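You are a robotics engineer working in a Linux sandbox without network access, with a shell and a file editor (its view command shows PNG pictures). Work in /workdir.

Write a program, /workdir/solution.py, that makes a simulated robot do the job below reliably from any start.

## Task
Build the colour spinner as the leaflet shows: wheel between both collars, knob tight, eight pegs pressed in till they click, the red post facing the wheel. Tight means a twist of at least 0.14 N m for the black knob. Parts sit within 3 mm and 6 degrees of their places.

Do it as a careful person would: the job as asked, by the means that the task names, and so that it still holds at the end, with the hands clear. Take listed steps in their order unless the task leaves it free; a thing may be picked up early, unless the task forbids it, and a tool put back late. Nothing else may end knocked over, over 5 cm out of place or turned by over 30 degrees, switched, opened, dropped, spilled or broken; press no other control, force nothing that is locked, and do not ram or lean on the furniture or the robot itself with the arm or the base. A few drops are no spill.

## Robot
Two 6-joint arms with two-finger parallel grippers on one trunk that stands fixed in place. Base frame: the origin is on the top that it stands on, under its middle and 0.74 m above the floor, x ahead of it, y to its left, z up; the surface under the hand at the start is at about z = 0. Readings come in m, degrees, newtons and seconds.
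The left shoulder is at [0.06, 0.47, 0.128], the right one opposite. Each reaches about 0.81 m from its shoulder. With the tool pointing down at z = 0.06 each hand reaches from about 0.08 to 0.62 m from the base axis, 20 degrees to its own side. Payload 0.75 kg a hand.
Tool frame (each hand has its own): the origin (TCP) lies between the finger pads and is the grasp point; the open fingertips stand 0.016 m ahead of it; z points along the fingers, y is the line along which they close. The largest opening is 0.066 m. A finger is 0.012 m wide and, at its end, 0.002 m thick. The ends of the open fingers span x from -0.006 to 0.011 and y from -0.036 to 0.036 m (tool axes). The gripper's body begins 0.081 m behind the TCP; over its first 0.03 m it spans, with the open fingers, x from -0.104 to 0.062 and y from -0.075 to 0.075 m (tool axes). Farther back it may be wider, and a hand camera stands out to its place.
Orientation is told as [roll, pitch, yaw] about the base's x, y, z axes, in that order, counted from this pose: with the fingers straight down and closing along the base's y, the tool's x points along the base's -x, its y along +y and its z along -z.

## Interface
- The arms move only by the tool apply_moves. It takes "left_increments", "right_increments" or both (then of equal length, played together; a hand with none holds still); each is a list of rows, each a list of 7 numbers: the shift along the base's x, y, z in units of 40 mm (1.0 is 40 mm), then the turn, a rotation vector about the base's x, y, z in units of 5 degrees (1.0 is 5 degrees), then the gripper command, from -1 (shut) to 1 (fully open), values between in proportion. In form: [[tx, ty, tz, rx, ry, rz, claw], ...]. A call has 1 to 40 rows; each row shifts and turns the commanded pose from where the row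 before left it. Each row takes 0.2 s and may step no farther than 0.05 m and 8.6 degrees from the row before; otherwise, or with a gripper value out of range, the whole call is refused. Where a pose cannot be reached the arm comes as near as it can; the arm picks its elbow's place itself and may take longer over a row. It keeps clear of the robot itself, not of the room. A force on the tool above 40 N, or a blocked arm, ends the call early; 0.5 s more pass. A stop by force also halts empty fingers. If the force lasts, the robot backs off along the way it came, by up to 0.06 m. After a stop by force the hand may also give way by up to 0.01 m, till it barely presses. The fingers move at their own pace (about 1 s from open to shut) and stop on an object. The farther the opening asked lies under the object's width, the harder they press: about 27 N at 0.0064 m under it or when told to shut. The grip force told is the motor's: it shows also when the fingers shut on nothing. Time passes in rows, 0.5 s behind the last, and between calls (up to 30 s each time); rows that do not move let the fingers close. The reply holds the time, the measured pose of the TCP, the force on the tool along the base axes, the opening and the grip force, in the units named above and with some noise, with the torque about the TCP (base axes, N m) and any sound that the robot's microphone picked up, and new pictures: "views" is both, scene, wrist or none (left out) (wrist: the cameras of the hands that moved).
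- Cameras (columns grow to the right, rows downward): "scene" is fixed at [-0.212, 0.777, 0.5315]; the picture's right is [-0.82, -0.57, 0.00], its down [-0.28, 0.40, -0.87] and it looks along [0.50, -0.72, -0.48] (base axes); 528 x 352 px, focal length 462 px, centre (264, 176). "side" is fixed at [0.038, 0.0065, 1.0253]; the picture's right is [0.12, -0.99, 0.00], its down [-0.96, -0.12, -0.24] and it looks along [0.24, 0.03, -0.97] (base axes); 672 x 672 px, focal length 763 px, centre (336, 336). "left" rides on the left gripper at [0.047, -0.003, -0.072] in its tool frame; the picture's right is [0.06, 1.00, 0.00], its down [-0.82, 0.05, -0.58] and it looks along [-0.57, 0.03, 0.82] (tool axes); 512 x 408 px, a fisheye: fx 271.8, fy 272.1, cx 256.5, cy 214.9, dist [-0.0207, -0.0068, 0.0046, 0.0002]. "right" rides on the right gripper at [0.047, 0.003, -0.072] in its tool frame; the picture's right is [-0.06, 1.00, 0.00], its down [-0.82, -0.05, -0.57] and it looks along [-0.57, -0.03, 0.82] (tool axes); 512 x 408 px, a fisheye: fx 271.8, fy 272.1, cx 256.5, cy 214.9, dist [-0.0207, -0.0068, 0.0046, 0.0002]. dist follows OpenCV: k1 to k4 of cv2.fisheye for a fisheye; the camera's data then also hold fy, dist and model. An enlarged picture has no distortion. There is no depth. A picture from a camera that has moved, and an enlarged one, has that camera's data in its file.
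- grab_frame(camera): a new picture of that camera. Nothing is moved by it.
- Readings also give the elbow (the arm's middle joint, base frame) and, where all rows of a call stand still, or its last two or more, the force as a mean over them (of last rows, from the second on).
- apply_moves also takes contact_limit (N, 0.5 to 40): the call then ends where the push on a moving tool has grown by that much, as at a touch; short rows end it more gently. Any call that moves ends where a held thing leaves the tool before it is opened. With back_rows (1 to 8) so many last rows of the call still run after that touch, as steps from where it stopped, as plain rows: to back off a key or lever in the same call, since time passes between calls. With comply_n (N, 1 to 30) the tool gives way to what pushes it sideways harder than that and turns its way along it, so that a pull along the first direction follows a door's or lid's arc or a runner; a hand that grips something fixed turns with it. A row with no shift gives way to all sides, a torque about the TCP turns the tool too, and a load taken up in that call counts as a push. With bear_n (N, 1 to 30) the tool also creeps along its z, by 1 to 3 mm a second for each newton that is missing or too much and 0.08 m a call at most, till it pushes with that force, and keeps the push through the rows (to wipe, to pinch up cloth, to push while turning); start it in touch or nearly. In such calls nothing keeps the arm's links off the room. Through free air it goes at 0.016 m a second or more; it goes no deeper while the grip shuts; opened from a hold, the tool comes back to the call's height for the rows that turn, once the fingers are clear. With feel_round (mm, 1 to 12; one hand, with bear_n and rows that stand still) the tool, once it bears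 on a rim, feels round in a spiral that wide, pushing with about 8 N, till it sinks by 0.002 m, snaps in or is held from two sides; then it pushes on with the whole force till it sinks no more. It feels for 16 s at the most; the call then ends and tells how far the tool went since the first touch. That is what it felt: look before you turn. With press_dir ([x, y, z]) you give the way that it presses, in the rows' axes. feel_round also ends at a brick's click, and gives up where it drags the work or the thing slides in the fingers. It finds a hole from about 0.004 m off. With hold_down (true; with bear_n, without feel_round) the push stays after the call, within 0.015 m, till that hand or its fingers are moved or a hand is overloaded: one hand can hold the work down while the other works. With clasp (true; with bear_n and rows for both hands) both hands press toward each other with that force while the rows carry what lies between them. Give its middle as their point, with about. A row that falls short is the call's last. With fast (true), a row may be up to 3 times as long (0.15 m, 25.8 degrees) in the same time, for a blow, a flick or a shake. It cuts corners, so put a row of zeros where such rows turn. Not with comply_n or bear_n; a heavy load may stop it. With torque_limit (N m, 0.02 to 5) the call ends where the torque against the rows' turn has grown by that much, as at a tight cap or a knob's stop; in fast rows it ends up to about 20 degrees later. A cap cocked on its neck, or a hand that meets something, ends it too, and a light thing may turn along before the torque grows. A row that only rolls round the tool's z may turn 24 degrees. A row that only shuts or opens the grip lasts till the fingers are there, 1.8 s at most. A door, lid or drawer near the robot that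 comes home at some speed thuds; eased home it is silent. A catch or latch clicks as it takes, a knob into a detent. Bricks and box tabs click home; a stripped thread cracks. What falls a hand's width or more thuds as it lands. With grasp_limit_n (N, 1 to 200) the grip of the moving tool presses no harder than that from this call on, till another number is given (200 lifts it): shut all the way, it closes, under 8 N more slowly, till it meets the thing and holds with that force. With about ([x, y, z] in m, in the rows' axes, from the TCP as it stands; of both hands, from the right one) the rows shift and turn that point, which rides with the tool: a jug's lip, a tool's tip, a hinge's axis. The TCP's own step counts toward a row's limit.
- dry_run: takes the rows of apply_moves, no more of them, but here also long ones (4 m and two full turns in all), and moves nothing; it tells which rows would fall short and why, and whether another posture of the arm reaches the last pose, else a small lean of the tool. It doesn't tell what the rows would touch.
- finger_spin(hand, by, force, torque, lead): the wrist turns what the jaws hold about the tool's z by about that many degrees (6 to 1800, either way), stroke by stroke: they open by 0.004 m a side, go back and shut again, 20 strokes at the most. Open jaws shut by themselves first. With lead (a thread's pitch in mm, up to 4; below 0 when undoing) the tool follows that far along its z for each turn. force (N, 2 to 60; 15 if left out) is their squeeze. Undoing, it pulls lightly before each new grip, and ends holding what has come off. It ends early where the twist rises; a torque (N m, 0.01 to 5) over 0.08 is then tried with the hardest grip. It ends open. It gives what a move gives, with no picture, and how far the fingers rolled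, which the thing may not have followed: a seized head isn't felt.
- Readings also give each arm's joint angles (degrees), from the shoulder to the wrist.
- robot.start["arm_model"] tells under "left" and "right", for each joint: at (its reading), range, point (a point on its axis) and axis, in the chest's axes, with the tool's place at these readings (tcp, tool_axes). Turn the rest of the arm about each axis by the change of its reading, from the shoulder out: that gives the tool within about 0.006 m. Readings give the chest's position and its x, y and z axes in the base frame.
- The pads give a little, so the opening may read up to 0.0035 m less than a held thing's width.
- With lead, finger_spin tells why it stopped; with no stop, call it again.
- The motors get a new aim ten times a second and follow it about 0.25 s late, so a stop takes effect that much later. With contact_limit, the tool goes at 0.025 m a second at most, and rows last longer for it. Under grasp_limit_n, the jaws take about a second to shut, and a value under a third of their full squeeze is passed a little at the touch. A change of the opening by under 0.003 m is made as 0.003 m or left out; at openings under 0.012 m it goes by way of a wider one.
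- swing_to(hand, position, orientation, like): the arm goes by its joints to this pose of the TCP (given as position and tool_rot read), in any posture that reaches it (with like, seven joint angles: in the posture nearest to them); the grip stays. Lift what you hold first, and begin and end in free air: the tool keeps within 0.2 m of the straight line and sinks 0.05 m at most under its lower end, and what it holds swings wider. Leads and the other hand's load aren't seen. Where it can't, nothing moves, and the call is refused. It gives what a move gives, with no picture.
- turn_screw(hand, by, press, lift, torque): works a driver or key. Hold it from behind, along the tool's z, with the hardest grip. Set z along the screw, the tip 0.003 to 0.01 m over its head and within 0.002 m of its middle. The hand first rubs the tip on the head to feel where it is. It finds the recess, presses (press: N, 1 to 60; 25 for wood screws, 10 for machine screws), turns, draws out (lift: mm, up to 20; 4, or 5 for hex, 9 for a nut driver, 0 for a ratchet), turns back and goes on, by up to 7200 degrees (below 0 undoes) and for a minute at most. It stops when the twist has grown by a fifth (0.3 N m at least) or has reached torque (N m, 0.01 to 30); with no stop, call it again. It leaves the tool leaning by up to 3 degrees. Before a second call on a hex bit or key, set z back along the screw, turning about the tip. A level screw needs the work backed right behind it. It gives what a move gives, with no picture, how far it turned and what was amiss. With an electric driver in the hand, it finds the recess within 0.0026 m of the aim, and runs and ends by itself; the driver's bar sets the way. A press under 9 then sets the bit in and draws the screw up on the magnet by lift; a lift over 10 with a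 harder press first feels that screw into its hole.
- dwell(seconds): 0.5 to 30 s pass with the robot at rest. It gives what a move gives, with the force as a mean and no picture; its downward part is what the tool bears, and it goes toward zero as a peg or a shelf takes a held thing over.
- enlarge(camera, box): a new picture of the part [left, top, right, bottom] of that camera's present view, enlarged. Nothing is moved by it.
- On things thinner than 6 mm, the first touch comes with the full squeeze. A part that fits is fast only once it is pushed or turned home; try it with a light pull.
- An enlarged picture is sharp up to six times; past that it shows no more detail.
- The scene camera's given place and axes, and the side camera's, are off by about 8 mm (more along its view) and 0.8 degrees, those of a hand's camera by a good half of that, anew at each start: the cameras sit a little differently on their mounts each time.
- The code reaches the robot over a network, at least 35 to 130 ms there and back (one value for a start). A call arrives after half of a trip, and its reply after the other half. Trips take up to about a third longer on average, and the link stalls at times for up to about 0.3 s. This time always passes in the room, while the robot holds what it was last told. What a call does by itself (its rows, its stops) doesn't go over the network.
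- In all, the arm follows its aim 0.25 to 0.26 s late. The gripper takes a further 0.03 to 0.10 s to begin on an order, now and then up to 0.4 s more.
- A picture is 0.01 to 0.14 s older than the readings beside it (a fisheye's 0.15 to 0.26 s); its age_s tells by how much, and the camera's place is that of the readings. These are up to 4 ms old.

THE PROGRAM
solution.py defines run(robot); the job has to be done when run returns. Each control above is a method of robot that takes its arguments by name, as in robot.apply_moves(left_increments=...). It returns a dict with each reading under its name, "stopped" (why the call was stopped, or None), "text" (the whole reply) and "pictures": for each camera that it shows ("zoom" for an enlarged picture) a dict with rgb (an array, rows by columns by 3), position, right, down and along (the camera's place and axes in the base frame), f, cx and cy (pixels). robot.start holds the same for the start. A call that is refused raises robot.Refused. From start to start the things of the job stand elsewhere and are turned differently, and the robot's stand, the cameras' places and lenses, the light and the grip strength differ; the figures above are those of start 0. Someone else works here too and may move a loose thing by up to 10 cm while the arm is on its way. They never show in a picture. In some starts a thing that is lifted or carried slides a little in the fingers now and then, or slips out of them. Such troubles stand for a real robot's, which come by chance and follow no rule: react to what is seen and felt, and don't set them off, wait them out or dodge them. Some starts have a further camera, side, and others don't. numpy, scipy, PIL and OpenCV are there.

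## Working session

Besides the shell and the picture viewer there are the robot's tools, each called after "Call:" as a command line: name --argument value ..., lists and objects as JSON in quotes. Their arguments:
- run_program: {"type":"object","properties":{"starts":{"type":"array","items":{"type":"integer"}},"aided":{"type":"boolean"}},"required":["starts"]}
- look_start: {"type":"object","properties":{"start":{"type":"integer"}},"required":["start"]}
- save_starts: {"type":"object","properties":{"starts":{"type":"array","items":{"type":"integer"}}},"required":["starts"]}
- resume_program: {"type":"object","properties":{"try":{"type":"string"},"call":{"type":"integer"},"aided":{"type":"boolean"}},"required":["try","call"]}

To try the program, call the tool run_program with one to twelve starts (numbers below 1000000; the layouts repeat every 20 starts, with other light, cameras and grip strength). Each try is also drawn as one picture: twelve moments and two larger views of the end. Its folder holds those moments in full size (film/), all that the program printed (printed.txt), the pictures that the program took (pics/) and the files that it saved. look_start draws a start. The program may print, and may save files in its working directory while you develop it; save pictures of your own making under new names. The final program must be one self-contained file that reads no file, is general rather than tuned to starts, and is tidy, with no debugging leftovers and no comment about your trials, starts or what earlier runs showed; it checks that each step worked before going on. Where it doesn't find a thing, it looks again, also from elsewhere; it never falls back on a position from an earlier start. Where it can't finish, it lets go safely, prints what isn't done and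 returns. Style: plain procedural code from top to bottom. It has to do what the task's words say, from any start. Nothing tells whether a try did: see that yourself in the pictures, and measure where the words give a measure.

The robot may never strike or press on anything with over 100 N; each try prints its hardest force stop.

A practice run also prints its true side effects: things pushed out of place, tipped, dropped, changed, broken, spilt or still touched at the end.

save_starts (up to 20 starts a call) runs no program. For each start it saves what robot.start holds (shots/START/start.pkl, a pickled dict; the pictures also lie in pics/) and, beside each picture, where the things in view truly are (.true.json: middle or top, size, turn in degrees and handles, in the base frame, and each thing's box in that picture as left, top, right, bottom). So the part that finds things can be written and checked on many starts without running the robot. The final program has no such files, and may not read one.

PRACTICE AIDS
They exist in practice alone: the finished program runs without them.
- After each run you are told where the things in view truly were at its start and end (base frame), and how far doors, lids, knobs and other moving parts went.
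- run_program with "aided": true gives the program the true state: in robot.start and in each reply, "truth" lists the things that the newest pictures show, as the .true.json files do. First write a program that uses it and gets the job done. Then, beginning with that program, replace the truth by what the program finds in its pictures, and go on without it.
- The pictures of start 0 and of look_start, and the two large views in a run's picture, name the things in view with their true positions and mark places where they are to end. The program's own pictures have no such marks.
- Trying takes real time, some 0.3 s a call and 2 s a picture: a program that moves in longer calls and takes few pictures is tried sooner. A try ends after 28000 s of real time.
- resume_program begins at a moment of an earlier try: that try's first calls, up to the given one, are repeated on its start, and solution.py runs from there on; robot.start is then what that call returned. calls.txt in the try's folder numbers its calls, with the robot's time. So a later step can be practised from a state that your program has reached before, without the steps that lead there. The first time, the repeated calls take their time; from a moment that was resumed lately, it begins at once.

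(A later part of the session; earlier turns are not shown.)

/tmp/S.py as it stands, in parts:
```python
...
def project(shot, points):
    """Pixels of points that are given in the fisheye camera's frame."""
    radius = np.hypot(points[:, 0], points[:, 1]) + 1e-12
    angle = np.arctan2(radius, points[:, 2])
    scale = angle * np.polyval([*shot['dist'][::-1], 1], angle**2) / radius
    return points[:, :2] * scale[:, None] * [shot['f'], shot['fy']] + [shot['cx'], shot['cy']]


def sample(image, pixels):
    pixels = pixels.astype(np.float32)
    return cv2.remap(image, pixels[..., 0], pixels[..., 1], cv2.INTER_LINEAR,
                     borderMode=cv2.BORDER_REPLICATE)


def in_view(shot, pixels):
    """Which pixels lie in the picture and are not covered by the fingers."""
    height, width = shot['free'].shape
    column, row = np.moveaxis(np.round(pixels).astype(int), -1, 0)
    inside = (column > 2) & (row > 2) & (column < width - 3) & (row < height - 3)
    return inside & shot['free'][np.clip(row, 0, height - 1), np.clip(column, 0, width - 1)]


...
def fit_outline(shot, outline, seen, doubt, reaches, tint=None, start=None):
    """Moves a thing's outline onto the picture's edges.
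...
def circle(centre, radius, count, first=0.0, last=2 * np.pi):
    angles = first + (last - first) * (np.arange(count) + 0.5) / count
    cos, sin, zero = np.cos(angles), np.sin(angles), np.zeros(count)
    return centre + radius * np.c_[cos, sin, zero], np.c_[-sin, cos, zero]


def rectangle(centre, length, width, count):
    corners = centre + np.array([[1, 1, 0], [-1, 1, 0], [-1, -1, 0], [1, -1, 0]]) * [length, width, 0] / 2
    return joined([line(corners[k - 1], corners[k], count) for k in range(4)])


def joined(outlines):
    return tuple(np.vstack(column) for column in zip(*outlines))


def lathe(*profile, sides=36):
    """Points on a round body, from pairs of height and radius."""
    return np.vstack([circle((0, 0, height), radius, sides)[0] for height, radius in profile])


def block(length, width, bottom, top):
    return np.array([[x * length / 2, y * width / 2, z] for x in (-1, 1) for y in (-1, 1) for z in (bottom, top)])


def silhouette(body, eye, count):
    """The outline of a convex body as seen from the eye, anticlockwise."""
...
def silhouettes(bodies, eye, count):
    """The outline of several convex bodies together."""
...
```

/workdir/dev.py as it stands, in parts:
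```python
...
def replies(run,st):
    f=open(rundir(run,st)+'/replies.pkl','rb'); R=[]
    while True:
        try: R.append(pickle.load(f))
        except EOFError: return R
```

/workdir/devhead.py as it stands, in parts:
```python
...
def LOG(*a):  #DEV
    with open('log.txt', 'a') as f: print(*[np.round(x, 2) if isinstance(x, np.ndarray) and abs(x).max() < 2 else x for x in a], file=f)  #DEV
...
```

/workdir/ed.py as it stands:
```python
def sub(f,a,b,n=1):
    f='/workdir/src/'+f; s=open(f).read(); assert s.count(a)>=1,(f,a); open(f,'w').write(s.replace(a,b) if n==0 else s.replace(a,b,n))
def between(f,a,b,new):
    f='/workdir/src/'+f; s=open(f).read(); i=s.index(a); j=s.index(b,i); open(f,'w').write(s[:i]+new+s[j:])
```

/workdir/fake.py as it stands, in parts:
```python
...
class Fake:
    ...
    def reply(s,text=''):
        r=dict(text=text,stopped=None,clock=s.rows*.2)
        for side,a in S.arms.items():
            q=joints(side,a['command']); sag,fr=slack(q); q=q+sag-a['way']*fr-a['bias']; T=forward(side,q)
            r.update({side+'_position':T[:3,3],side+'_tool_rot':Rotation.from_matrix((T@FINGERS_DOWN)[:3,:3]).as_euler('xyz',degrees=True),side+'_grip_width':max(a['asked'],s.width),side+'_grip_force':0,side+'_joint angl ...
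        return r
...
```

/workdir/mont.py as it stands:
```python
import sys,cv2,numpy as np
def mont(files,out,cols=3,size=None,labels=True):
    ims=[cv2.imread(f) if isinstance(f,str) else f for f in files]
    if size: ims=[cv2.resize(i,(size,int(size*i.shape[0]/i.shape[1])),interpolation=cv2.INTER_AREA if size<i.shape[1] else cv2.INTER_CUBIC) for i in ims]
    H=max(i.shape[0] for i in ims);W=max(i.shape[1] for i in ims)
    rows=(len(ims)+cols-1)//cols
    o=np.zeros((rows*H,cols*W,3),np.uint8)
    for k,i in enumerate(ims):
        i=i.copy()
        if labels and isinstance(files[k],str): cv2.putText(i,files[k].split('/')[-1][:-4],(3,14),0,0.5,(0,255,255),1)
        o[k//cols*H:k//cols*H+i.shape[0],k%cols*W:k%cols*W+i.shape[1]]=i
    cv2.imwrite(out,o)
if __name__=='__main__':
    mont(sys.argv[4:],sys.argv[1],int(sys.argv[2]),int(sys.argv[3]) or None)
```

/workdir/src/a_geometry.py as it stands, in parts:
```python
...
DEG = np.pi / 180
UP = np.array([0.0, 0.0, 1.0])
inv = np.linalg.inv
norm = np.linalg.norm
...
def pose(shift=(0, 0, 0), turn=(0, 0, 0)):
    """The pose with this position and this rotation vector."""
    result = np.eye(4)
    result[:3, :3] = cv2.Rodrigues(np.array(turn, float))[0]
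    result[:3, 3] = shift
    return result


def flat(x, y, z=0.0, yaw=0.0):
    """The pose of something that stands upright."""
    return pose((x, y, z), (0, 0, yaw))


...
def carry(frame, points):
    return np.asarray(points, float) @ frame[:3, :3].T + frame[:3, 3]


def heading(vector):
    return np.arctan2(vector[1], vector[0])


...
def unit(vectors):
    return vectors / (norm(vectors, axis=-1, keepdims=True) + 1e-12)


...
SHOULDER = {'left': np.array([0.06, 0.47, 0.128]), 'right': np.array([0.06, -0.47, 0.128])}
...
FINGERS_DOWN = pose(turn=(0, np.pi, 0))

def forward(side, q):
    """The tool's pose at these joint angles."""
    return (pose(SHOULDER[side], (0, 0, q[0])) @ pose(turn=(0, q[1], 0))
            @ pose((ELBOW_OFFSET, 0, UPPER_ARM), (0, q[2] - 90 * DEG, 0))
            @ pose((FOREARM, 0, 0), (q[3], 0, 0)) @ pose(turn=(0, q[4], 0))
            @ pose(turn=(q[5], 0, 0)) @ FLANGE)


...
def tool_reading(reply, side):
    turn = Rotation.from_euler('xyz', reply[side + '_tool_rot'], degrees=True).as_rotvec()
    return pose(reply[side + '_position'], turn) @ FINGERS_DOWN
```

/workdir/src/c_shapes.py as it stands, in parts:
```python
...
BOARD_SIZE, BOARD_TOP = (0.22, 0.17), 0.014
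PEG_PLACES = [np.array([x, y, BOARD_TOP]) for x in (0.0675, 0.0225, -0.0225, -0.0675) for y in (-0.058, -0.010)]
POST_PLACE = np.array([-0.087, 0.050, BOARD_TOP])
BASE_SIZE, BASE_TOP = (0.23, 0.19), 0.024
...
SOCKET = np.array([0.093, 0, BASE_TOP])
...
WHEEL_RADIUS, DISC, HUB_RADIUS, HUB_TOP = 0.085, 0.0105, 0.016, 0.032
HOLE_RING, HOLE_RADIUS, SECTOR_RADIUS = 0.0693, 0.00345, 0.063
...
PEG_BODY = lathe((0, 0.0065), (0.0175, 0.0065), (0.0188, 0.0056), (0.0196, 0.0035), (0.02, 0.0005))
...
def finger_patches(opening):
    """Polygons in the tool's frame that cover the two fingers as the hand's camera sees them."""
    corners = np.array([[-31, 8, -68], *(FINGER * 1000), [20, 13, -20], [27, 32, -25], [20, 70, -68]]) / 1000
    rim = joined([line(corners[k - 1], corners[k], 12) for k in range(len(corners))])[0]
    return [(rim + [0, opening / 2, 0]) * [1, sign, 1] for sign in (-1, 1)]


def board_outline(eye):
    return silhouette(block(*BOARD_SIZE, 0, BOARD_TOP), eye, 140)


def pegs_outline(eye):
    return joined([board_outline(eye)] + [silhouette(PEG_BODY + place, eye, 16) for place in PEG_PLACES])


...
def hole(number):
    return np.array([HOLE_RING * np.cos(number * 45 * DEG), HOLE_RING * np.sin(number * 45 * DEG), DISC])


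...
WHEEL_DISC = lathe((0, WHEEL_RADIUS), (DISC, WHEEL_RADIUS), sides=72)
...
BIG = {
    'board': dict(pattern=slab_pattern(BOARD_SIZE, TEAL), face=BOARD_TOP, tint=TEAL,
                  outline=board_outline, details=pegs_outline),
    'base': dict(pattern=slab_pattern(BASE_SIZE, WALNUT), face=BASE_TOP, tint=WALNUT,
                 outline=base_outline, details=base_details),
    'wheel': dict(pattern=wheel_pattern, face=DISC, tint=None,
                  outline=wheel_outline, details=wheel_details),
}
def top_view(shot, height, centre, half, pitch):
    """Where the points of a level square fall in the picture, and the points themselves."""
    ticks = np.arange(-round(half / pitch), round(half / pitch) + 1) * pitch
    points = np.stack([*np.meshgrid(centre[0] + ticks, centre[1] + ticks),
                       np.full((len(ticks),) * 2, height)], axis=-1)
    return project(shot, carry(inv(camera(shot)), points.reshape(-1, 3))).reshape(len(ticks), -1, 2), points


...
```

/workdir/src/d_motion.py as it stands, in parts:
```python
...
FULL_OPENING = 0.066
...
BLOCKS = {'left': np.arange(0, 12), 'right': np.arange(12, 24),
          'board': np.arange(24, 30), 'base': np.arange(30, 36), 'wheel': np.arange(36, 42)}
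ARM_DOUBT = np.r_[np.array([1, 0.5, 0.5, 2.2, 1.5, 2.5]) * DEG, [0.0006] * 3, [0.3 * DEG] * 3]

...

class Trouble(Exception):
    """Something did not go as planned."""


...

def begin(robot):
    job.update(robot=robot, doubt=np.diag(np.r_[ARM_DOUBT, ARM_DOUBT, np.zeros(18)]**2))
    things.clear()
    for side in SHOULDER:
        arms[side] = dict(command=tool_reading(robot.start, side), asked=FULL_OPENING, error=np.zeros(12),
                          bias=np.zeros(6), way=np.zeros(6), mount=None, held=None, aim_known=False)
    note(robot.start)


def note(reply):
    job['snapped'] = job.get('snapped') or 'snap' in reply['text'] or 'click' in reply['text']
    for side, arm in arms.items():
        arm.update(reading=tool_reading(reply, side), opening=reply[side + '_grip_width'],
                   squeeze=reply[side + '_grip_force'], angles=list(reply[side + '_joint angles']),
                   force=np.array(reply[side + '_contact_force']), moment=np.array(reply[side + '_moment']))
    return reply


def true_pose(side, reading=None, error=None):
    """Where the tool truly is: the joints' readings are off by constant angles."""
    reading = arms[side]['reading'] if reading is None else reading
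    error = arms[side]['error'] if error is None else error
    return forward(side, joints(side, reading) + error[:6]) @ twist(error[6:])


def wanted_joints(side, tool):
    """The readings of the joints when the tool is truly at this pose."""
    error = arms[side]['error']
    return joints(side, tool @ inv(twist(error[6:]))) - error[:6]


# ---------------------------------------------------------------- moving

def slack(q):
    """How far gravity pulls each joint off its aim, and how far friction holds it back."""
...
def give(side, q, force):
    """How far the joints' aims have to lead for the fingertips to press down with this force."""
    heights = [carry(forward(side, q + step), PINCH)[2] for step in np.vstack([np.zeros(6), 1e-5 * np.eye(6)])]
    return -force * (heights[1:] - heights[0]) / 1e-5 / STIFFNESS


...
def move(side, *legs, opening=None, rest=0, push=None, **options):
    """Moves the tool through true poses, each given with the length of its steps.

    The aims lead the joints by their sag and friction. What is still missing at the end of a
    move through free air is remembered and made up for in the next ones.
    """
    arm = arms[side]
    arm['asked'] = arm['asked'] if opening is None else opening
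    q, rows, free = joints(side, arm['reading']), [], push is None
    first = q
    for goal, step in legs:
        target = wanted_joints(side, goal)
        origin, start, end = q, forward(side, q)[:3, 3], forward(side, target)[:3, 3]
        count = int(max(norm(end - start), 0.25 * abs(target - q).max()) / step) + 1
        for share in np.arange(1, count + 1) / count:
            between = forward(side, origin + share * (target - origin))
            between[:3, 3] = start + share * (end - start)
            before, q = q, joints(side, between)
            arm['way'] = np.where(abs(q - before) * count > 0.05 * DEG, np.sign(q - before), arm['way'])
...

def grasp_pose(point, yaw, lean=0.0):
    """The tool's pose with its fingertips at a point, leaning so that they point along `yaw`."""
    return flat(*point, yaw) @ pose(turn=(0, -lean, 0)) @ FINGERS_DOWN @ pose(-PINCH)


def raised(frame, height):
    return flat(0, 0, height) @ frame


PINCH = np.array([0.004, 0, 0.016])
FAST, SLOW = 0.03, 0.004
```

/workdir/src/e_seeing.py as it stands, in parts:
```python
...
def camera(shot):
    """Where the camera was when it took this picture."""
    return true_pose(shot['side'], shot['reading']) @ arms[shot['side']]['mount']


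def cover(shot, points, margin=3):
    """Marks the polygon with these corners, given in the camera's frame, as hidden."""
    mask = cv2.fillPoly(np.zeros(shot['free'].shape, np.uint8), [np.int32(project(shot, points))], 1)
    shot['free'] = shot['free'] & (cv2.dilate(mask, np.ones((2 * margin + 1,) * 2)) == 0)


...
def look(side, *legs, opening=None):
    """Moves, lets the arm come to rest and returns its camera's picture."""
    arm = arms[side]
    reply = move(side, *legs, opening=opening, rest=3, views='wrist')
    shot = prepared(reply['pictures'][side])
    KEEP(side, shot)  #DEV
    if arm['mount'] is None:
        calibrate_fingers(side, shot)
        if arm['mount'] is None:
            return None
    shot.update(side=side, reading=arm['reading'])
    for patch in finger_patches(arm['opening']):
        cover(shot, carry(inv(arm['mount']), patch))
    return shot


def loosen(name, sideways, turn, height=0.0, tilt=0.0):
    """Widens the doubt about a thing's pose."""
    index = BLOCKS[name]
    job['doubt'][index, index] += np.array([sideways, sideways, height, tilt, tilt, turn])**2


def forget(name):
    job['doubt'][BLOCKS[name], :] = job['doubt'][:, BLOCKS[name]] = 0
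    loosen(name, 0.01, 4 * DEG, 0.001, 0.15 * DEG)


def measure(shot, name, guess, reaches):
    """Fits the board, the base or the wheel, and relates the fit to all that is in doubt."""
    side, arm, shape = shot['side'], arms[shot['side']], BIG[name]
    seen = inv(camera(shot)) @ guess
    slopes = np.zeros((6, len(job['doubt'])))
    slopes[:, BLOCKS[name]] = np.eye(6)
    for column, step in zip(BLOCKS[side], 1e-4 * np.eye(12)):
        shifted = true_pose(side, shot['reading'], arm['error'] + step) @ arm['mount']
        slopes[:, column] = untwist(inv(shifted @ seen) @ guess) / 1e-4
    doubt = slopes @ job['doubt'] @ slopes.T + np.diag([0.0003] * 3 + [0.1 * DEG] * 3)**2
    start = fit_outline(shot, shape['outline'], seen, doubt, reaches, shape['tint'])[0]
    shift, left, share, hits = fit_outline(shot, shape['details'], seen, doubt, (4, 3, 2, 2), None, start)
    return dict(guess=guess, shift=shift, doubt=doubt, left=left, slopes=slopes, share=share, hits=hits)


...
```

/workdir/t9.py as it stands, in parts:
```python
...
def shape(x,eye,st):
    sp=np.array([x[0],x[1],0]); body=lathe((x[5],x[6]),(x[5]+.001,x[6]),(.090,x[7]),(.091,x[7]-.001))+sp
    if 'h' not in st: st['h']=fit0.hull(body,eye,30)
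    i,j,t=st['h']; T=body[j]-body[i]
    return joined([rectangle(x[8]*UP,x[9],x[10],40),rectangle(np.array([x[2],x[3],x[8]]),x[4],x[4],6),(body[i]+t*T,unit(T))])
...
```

```bash
cd /workdir && cat t30.py | head -50; python3 - <<'E'
from dev import *
import collections
c=collections.Counter()
for d in sorted(glob.glob('runs/023_start*')):
    st=int(d.split('start')[1])
    for r in replies(23,st):
        t=r[4]['text']
        for l in t.split('\n'):
            if 'heard' in l: c[l[:150]]+=1
print(c)
E
cat ed.py; cat pegstat.py; ls runs | tail -15
```

```text
from dev import *
import re,sys
S.LOG=lambda *a:0; S.DEBUG=None
def truth(run,st):
    T={}
    for r in replies(run,st)[:8]+replies(run,st)[8:12]:
        for t in r[4].get('truth',[]) or []: T.setdefault(t['name'],t)
    return {n:np.array(T[k]['centre'][:2]) for n,k in (('board','peg board'),('base','spindle base'),('wheel','colour wheel'))}
def load(run,st):
    L=open(rundir(run,st)+'/log.txt').read().split('CHECK 1 ')[0].split('TROUBLE')[0]; out=[]
    for p in L.split('SHOT ')[1:]:
        m=re.search(r'(see|lost|not found) (\w+)',p)
        if m:
            sh=replay(run,st,int(p.split()[0])); out.append((sh,m[2],S.arms[sh['side']]['mount']))
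    return out
def prior(side,sig,pos,pts):
    P=np.diag(np.r_[np.array(sig)*DEG,[0.0006]*3,[0.3*DEG]*3]**2)
    if pos:
        I=inv(P)
        for pt in pts:
            tool=grasp_pose((pt[0],pt[1]*(1 if side=='left' else -1),pt[2]),0)
            J=np.array([(S.true_pose(side,tool,e)-tool)[:3,3]/1e-5 for e in 1e-5*np.eye(12)]).T
            I+=J.T@J/pos**2
        P=inv(I)
    return P
def survey(shots,sig,pos,pts):
    S.things.clear(); P=np.zeros((42,42))
    for side in S.arms:
        S.arms[side]['error']=np.zeros(12); P[np.ix_(BLOCKS[side],BLOCKS[side])]=prior(side,sig,pos,pts)
    S.job['doubt']=P; sh_=[]; inn=[]
    for sh,name,mount in shots:
        S.arms[sh['side']]['mount']=mount
        if name not in S.things: S.discover(sh,name,TRAY_FLOOR*(name=='wheel'),sh['reading'][:2,3],0.2)
        else:
            S.loosen(name,0.0003,0.1*DEG); fit=S.measure(sh,name,S.things[name],(9,5)); sh_.append(fit['share'])
            if fit['share']>0.55: S.adopt(sh,name,fit); inn.append(norm(fit['shift'][:3])*1000)
    return sh_,inn
if __name__=='__main__':
  CF=[([1,.5,.5,2.2,1.5,2.5],0,[]),([1.5,.8,.8,3,2.2,3],0.003,[(0.33,0.2,0.1)]),([1.5,.8,.8,3,2.2,3],0.002,[(0.33,0.2,0.2)])]
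  E=[[] for c in CF]
  for st in (1,2,3,4,5,7,8,10,11,14,17):
    shots=load(23,st); T=truth(23,st)
    for k,c in enumerate(CF):
        sh,inn=survey(shots,*c); e=np.concatenate([(S.things[n][:2,3]-T[n])*1000 if n in S.things else [np.nan]*2 for n in T]); E[k].append(e)
        print(st,k,np.round(e),'share %.2f %.2f'%(np.mean(sh),min(sh)),'inn %.1f'%np.mean(inn),np.round(S.arms['right']['error'][:6]/DEG,1),np.round(S.arms['left']['error'][:6]/DEG,1))
  for e in E: print(np.nanmean(e,0),np.sqrt(np.nanmean(np.square(e),0)))
Counter({'heard: snap': 59, 'heard: pop': 17})
def sub(f,a,b,n=1):
    f='/workdir/src/'+f; s=open(f).read(); assert s.count(a)>=1,(f,a); open(f,'w').write(s.replace(a,b) if n==0 else s.replace(a,b,n))
def between(f,a,b,new):
    f='/workdir/src/'+f; s=open(f).read(); i=s.index(a); j=s.index(b,i); open(f,'w').write(s[:i]+new+s[j:])
import re,glob,sys,numpy as np
np.set_printoptions(precision=1,suppress=True,linewidth=200)
A=lambda s: np.array(s.split(),float)
run=sys.argv[1]; verbose=len(sys.argv)>2; rows=[]
for d in sorted(glob.glob(f'/workdir/runs/{run}_start*'),key=lambda d:int(d.split('start')[1])):
    st=d.split('start')[1]; t=open(d+'/log.txt').read(); s=''
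    parts=t.split('  LAND ')
    for before,p in zip(parts,parts[1:]):
        m=re.match(r'(\S+) (\S+) \[(.*?)\]',p); pr=re.findall(r'PRESS (\d+) \[(.*?)\] \[(.*?)\] (\w+)',p)
        if not pr: continue
        hv=A(re.findall(r'hover miss \[(.*?)\]',before)[-1]); sw=re.search(r'SWEPT \[(.*?)\]',p); res=re.search(r'RESIDUAL \[(.*?)\]',p)
        ok=pr[-1][3]=='True'; rows.append((st,float(m[1]),float(m[2]),hv,A(m[3]),A(sw[1]) if sw else None,int(pr[-1][0]),A(pr[-1][1]),ok,A(res[1]) if res else None))
        s+=('B' if sw else 'a')+('+' if ok else '-')+' '
        if verbose and st in sys.argv[2:]: print('  ',*rows[-1])
    R=[r[9] for r in rows if r[0]==st and r[9] is not None]
    print(st,s,'residual',np.median(R,0) if R else '')
for sw in (0,5):
    r=[x for x in rows if (x[2]>0)==(sw>0)]; print('sweep',sw,sum(x[8] for x in r),len(r))
020_start9
021_start0
022_start0
023_start1
023_start10
023_start11
023_start14
023_start17
023_start2
023_start3
023_start4
023_start5
023_start6
023_start7
023_start8
```

View /workdir/start0/pics/000_scene.png

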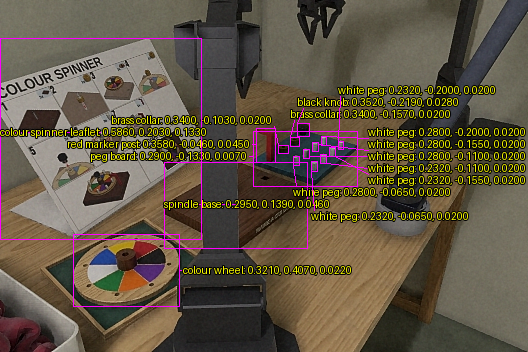

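```bash
cd /workdir && cp -r src src_v023 && python3 - <<'E'
from ed import *
# ---- a
sub('a_geometry.py','''def heading(vector):''','''def raised(frame, height):
    return flat(0, 0, height) @ frame


def upright(frame):
    return frame[2, 2] > 0.9


def covariance(spreads, axes=np.eye(4)):
    """The covariance of a twist that has these spreads along and about the axes of a pose."""
    turn = np.kron(np.eye(2), axes[:3, :3])
    return turn @ np.diag(np.square(spreads)) @ turn.T


def heading(vector):''')
sub('a_geometry.py','''def forward(side, q):''','''def grasp_pose(point, yaw, lean=0.0, pad=(0.004, 0, 0.016)):
    """The tool's pose with its fingertips at a point, leaning so that they point along `yaw`."""
    return flat(*point, yaw) @ pose(turn=(0, -lean, 0)) @ FINGERS_DOWN @ inv(pose(pad))


def facing(tool):
    """The yaw of a tool's pose, as grasp_pose takes it."""
    return heading(tool[:, 1]) - 90 * DEG


def forward(side, q):''')
# ---- c
sub('c_shapes.py','''def pegs_outline(eye):
    return joined([board_outline(eye)] + [silhouette(PEG_BODY + place, eye, 16) for place in PEG_PLACES])
''','''def board_details(eye):
    return joined([board_outline(eye)] + [circle(place, HOLE_RADIUS, 12) if k in job['bare'] else
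                                          silhouette(PEG_BODY + place, eye, 16) for k, place in enumerate(PEG_PLACES)])
''')
sub('c_shapes.py','''outline=board_outline, details=pegs_outline),''','''outline=board_outline, details=board_details, extent=rectangle(BOARD_TOP * UP, *BOARD_SIZE, 6)[0]),''')
sub('c_shapes.py','''outline=base_outline, details=base_details),''','''outline=base_outline, details=base_details, extent=rectangle(BASE_TOP * UP, *BASE_SIZE, 6)[0]),''')
sub('c_shapes.py','''outline=wheel_outline, details=wheel_details),''','''outline=wheel_outline, details=wheel_details, extent=circle(DISC * UP, WHEEL_RADIUS, 24)[0]),''')
# ---- d
between('d_motion.py','ARM_DOUBT =','class Trouble','''ARM_DOUBT = np.r_[np.array([1.5, 0.8, 0.8, 3, 2.2, 3]) * DEG, [0.0006] * 3, [0.3 * DEG] * 3]
FAST, SLOW = 0.03, 0.004  # lengths of a row

job = {}     # the robot, how far the job has got, and the covariance of all that is in doubt
arms = {}    # for each arm its readings, its commanded pose, its calibration and what it holds
things = {}  # poses of the board, the base and the wheel


''')
between('d_motion.py','def begin(robot):','def true_pose','''def begin(robot):
    job.update(robot=robot, doubt=np.zeros((42, 42)), done=0, mounted=False, snapped=False,
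               pegs=[],       # the wheel's holes that have their peg
               bare=set(),    # the board's holes that have none
               loose={kind: [] for kind in ('collar', 'knob', 'peg', 'post')},
               left_at=None)  # where a part was last let go or lost
    things.clear()
    for side in SHOULDER:
        arms[side] = dict(command=tool_reading(robot.start, side), asked=FULL_OPENING, error=np.zeros(12),
                          bias=np.zeros(6), way=np.zeros(6), mount=None, held=None, aim_known=False)
        job['doubt'][np.ix_(BLOCKS[side], BLOCKS[side])] = arm_doubt(side)
    note(robot.start)


def arm_doubt(side):
    """The covariance of an arm's errors: degrees in the joints, yet only millimetres at the tool."""
    doubt, tool = np.diag(ARM_DOUBT**2), grasp_pose((0.33, 0.2 if side == 'left' else -0.2, 0.1), 0)
    slopes = np.array([(true_pose(side, tool, step) - tool)[:3, 3] / 1e-5 for step in 1e-5 * np.eye(12)])
    return inv(inv(doubt) + slopes @ slopes.T / 0.003**2)


def note(reply):
    """Takes in a reply's readings and sounds."""
    heard = reply['text'].partition('heard:')[2].split('\\n')[0]
    job['snapped'] = (job['snapped'] or 'snap' in heard or 'click' in heard) and 'pop' not in heard
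    for side, arm in arms.items():
        arm.update(reading=tool_reading(reply, side), opening=reply[side + '_grip_width'],
                   angles=list(reply[side + '_joint angles']), twisting=reply[side + '_moment'][2])
        arm.update(squeeze=reply[side + '_grip_force'], force=np.array(reply[side + '_contact_force']), moment=np.array(reply[side + '_moment']))  #DEV
    return reply


''')
sub('d_motion.py','''    heights = [carry(forward(side, q + step), PINCH)[2] for step in np.vstack([np.zeros(6), 1e-5 * np.eye(6)])]
''','''    heights = [carry(forward(side, q + step), (0.004, 0, 0.016))[2] for step in 1e-5 * np.eye(7, 6, -1)]
''')
s=open('src/d_motion.py').read(); s=s[:s.index('\n\ndef grasp_pose')]; open('src/d_motion.py','w').write(s)
sub('d_motion.py','''    first = q
''','''    first = q  #DEV
''')
# ---- e
sub('e_seeing.py','''    for patch in finger_patches(arm['opening']):
        cover(shot, carry(inv(arm['mount']), patch))
    return shot
''','''    for patch in finger_patches(arm['opening']):
        cover(shot, carry(inv(arm['mount']), patch))
    if 'lens' not in arm:
        arm['lens'] = {key: shot[key] for key in ('f', 'fy', 'cx', 'cy', 'dist', 'free')}
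    return shot


def visible(shot, points):
    """Which of these points, given in the base frame, the picture shows."""
    return in_view(shot, project(shot, carry(inv(camera(shot)), np.atleast_2d(points))))
''')
between('e_seeing.py','def forget(name):','def measure','''def forget(name):
    """Starts afresh with a thing's pose. A wheel that has been lifted may lie askew."""
    job['doubt'][BLOCKS[name], :] = job['doubt'][:, BLOCKS[name]] = 0
    askew = name == 'wheel' and job['done'] > 0 and not job['mounted']
    loosen(name, 0.01, 4 * DEG, *((0.008, 3 * DEG) if askew else (0.001, 0.15 * DEG)))


''')
E
cat > src/f_parts.py <<'E'


# ---------------------------------------------------------------- the small parts

SHAFT = np.vstack([block(0.0138, 0.0126, -0.01, 0.072), block(0.0126, 0.0138, -0.01, 0.072)])
POINTER = np.array([[x, y, z] for z in (0.0645, 0.072)
                    for x, y in ((0, -0.007), (0, 0.007), (0.022, -0.007), (0.022, 0.007), (0.042, 0))])
FINGERTIPS = (0.004, 0, 0.0135)

# bodies: convex pieces; rings: round edges, as height and radius; middle: its height on the axis;
# tipped: rotation vectors, in degrees, of the ways in which it can lie;
# colour: the range of its tints; tint: how it stands out; area: as seen from above;
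# grip, pad: the height on its axis and the point of the tool that meet in a grasp; lean: the best one.
PARTS = {
    'collar': dict(bodies=[lathe((0, 0.012), (0.012, 0.012))], rings=[(0.012, 0.0054), (0.012, 0.012)],
                   middle=0.008, tipped=[(0, 90, 0)],
                   colour=[(-3, -3, 3), (-1.1, -0.62, 7)], tint=np.array([-0.6, -0.6, 0]), area=3.6e-4,
                   width=0.024, grip=0.0085, pad=FINGERTIPS, lean=20),
    'knob': dict(bodies=[lathe((0, 0.009), (0.013, 0.009)),
                         lathe((0.0125, 0.016), (0.025, 0.016), (0.027, 0.008), sides=10)], rings=[],
                 middle=0.018, tipped=[(0, 90, 0), (0, 116, 0)],
                 colour=[(-0.35, -0.2, 0), (0.2, 0.2, 4.1)], tint=-UP, area=8e-4,
                 width=0.031, grip=0.019, pad=(0, 0, 0.002), lean=0),
    'peg': dict(bodies=[PEG_BODY, lathe((0, 0.0033), (-0.0062, 0.0033), (-0.008, 0.0021))], rings=[],
                middle=0.008, tipped=[(0, 90, 0)],
                colour=[(-0.3, -0.16, 4.7), (0.2, 0.2, 7)], tint=UP, area=2.4e-4,
                width=0.013, grip=0.0073, pad=FINGERTIPS, lean=25),
    'post': dict(bodies=[SHAFT, POINTER], rings=[],
                 middle=0.038, tipped=[(90, 0, 0), (-90, 0, 0), (0, -90, 0)],
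                 colour=[(-3, 0.55, 0), (0.2, 4, 7)], tint=np.array([0, 0.8, 0]), area=13e-4,
                 width=0.014, grip=0.047, pad=FINGERTIPS, lean=20),
    'wheel': dict(bodies=[WHEEL_DISC, lathe((DISC, HUB_RADIUS), (HUB_TOP, HUB_RADIUS))],
                  width=0.032, grip=DISC + 0.021, pad=(0.002, 0, 0), lean=0),
}


def surface(kind, frame):
    """Points on a part at this pose."""
    return carry(frame, np.vstack(PARTS[kind]['bodies']))


def middle(kind, frame):
    return carry(frame, PARTS[kind]['middle'] * UP)


def part_outline(kind, sunk=-1.0):
    """A part's outline; what lies below the height `sunk` is hidden in a hole."""
    if kind == 'wheel':
        return wheel_details
    bodies = [np.maximum(body, [-1, -1, sunk]) for body in PARTS[kind]['bodies'] if body[:, 2].max() > sunk]
    rings = [circle(height * UP, radius, 16) for height, radius in PARTS[kind]['rings']]
    return lambda eye: joined([silhouettes(bodies, eye, 48)] + rings)


def relief(points, margin=0.0):
    """The height of the table, the board, the base or the wheel under these points."""
    heights = np.zeros(np.shape(points)[:-1])
    for name, size, top in (('board', BOARD_SIZE, BOARD_TOP), ('base', BASE_SIZE, BASE_TOP)):
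        inside = (abs(carry(inv(things[name]), points)[..., :2]) < np.array(size) / 2 + margin).all(-1)
        heights = np.where(inside, things[name][2, 3] + top, heights)
    inside = norm((points - things['wheel'][:3, 3])[..., :2], axis=-1) < WHEEL_RADIUS + margin
    return np.where(inside, things['wheel'][2, 3] + DISC, heights)


def top_of(name):
    return things[name][2, 3] + BIG[name]['face']


def support(point):
    """Which of the big things lies under a point, if any."""
    return next((name for name in things if abs(top_of(name) - relief(point)) < 1e-6), None)


def fit_part(shot, kind, guess, doubt, rise=0.0007):
    """Fits a standing or lying part within about `doubt` of a pose. Returns its pose and how well it fits."""
    seen = inv(camera(shot)) @ guess
    reach = 1.5 * doubt * shot['f'] / norm(seen[:3, 3])
    turn = {'knob': 15 * DEG, 'post': 5 * DEG}.get(kind, 0.001) if upright(guess) else 12 * DEG
    spread = covariance([doubt, doubt, rise, 0.5 * DEG, 0.5 * DEG, turn], inv(guess))
    outline = part_outline(kind, sunk=0 if upright(guess) else -1)
    start = fit_outline(shot, outline, seen, spread, [size for size in (20, 14, 9) if size < reach] + [5],
                        PARTS[kind]['tint'])[0]
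    shift, _, share, hits = fit_outline(shot, outline, seen, spread, (3, 2, 2), None, start)
    found = flat(0, 0, 0, guess[2, :3] @ shift[3:]) @ guess
    found[:3, 3] = carry(guess, shift[:3])
    return found, share * (hits > 20)


def coloured(shot, kind, frame):
    """The share of a part's outline, drawn in a little, that shows the part's colour."""
    seen, points = inv(camera(shot)) @ frame, []
    for body in PARTS[kind]['bodies']:
        rim = silhouette(np.maximum(body, [-1, -1, 0]), inv(seen)[:3, 3], 24)[0]
        points += [0.7 * rim + 0.3 * rim.mean(0)] * int(body[:, 2].max() > 0)
    pixels = project(shot, carry(seen, np.vstack(points)))
    return (cv2.inRange(sample(shot['tints'], pixels[None]), *PARTS[kind]['colour'])[0] > 0).mean()


def blobs(shot, kind, centre):
    """The lines of sight to all patches near a point that have this part's colour and size."""
    pixels, points = top_view(shot, 0.025, centre, 0.17, 0.001)
    mask = cv2.inRange(sample(shot['tints'], pixels), *PARTS[kind]['colour']) * in_view(shot, pixels)
    count, labels, stats, _ = cv2.connectedComponentsWithStats(cv2.morphologyEx(mask, cv2.MORPH_OPEN, np.ones((3, 3))))
    return [unit(points[labels == k].mean(0) - camera(shot)[:3, 3]) for k in range(1, count)
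            if 0.25 < stats[k, cv2.CC_STAT_AREA] * 1e-6 / PARTS[kind]['area'] < 3.5]


def resting(shot, kind, ray, tipped, yaws):
    """The poses of a part that is tipped like this and rests with its middle on a line of sight."""
    eye, frames = camera(shot)[:3, 3], []
    rest = pose(turn=np.array(tipped) * DEG) @ flat(0, 0, -PARTS[kind]['middle'])
    height = -surface(kind, rest)[:, 2].min()
    for floor in [0, *map(top_of, things)]:
        place = eye + ray * (floor + height - eye[2]) / ray[2]
        if relief(place, -0.004) - 0.001 < floor < relief(place, 0.004) + 0.001:
            frames += [flat(*place, yaw * DEG) @ rest for yaw in yaws]
    return frames


def sockets(kind):
    """For each hole that a loose peg or the post can stand in, the poses that it can have there."""
    if kind == 'post':
        return [[things[name] @ flat(*place, k * 90 * DEG) for k in range(4)]
                for name, place in (('board', POST_PLACE), ('base', SOCKET))]
    places = [carry(things['board'], place) for place in PEG_PLACES]
    places += [carry(things['wheel'], hole(k) + 0.002 * UP) for k in range(8) if job['mounted'] and k not in job['pegs']]
    return [[flat(*place)] for place in places if kind == 'peg']


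def best_fit(shot, kind, guesses, doubt):
    """The pose and the score of the best fit that starts from one of these poses and shows the part's colour."""
    fits = [fit_part(shot, kind, guess, doubt) for guess in guesses if visible(shot, middle(kind, guess))]
    fits = [(frame, share - 0.1 * (not upright(frame))) for frame, share in fits if coloured(shot, kind, frame) > 0.15]
    return max(fits, key=lambda fit: fit[1], default=(None, 0))


def spot(shot, kind, centre, fallen):
    """The poses of the parts of this kind that a picture shows near a point; with `fallen`, also of lying ones."""
    eye = camera(shot)[:3, 3]
    fits = [best_fit(shot, kind, guesses, 0.004) for guesses in sockets(kind)]
    for ray in blobs(shot, kind, centre):
        if all(share <= 0.6 or norm(np.cross(middle(kind, frame) - eye, ray)) > 0.012 + 0.02 * (kind == 'post')
               for frame, share in fits):
            fit = best_fit(shot, kind, resting(shot, kind, ray, (0, 0, 0), {'collar': [0], 'knob': [0, 18]}.get(kind, [])), 0.005)
            for tipped in PARTS[kind]['tipped'] * int(fallen and fit[1] < 0.85):
                lying = best_fit(shot, kind, resting(shot, kind, ray, tipped, np.arange(0, 360, 22.5)), 0.007)
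                fit = max(fit, lying, key=lambda fit: fit[1])
            fits.append(fit)
    for frame, share in fits: share > 0.45 and LOG('   spot', kind, middle(kind, frame) * 1000, frame[:3, 2], '%.0f %.2f col %.2f' % (heading(frame[:, 0]) / DEG, share, coloured(shot, kind, frame)))  #DEV
    return [frame for frame, share in fits if share > 0.6]
E
python3 - <<'E'
import numpy as np
from scipy.spatial.transform import Rotation as R
# which tipped angle makes both rims touch the floor?
for a in (62,64,116,118):
    M=R.from_rotvec([0,a,0],degrees=True).as_matrix()
    print(a,[round((M@np.array(p))[2]*1000,1) for p in ((0.009,0,0),(0.0152,0,0.0125),(0.0152,0,0.025),(0.0076,0,0.027))])
E
```

```text
62 [np.float64(-7.9), np.float64(-7.6), np.float64(-1.7), np.float64(6.0)]
64 [np.float64(-8.1), np.float64(-8.2), np.float64(-2.7), np.float64(5.0)]
116 [np.float64(-8.1), np.float64(-19.1), np.float64(-24.6), np.float64(-18.7)]
118 [np.float64(-7.9), np.float64(-19.3), np.float64(-25.2), np.float64(-19.4)]
```

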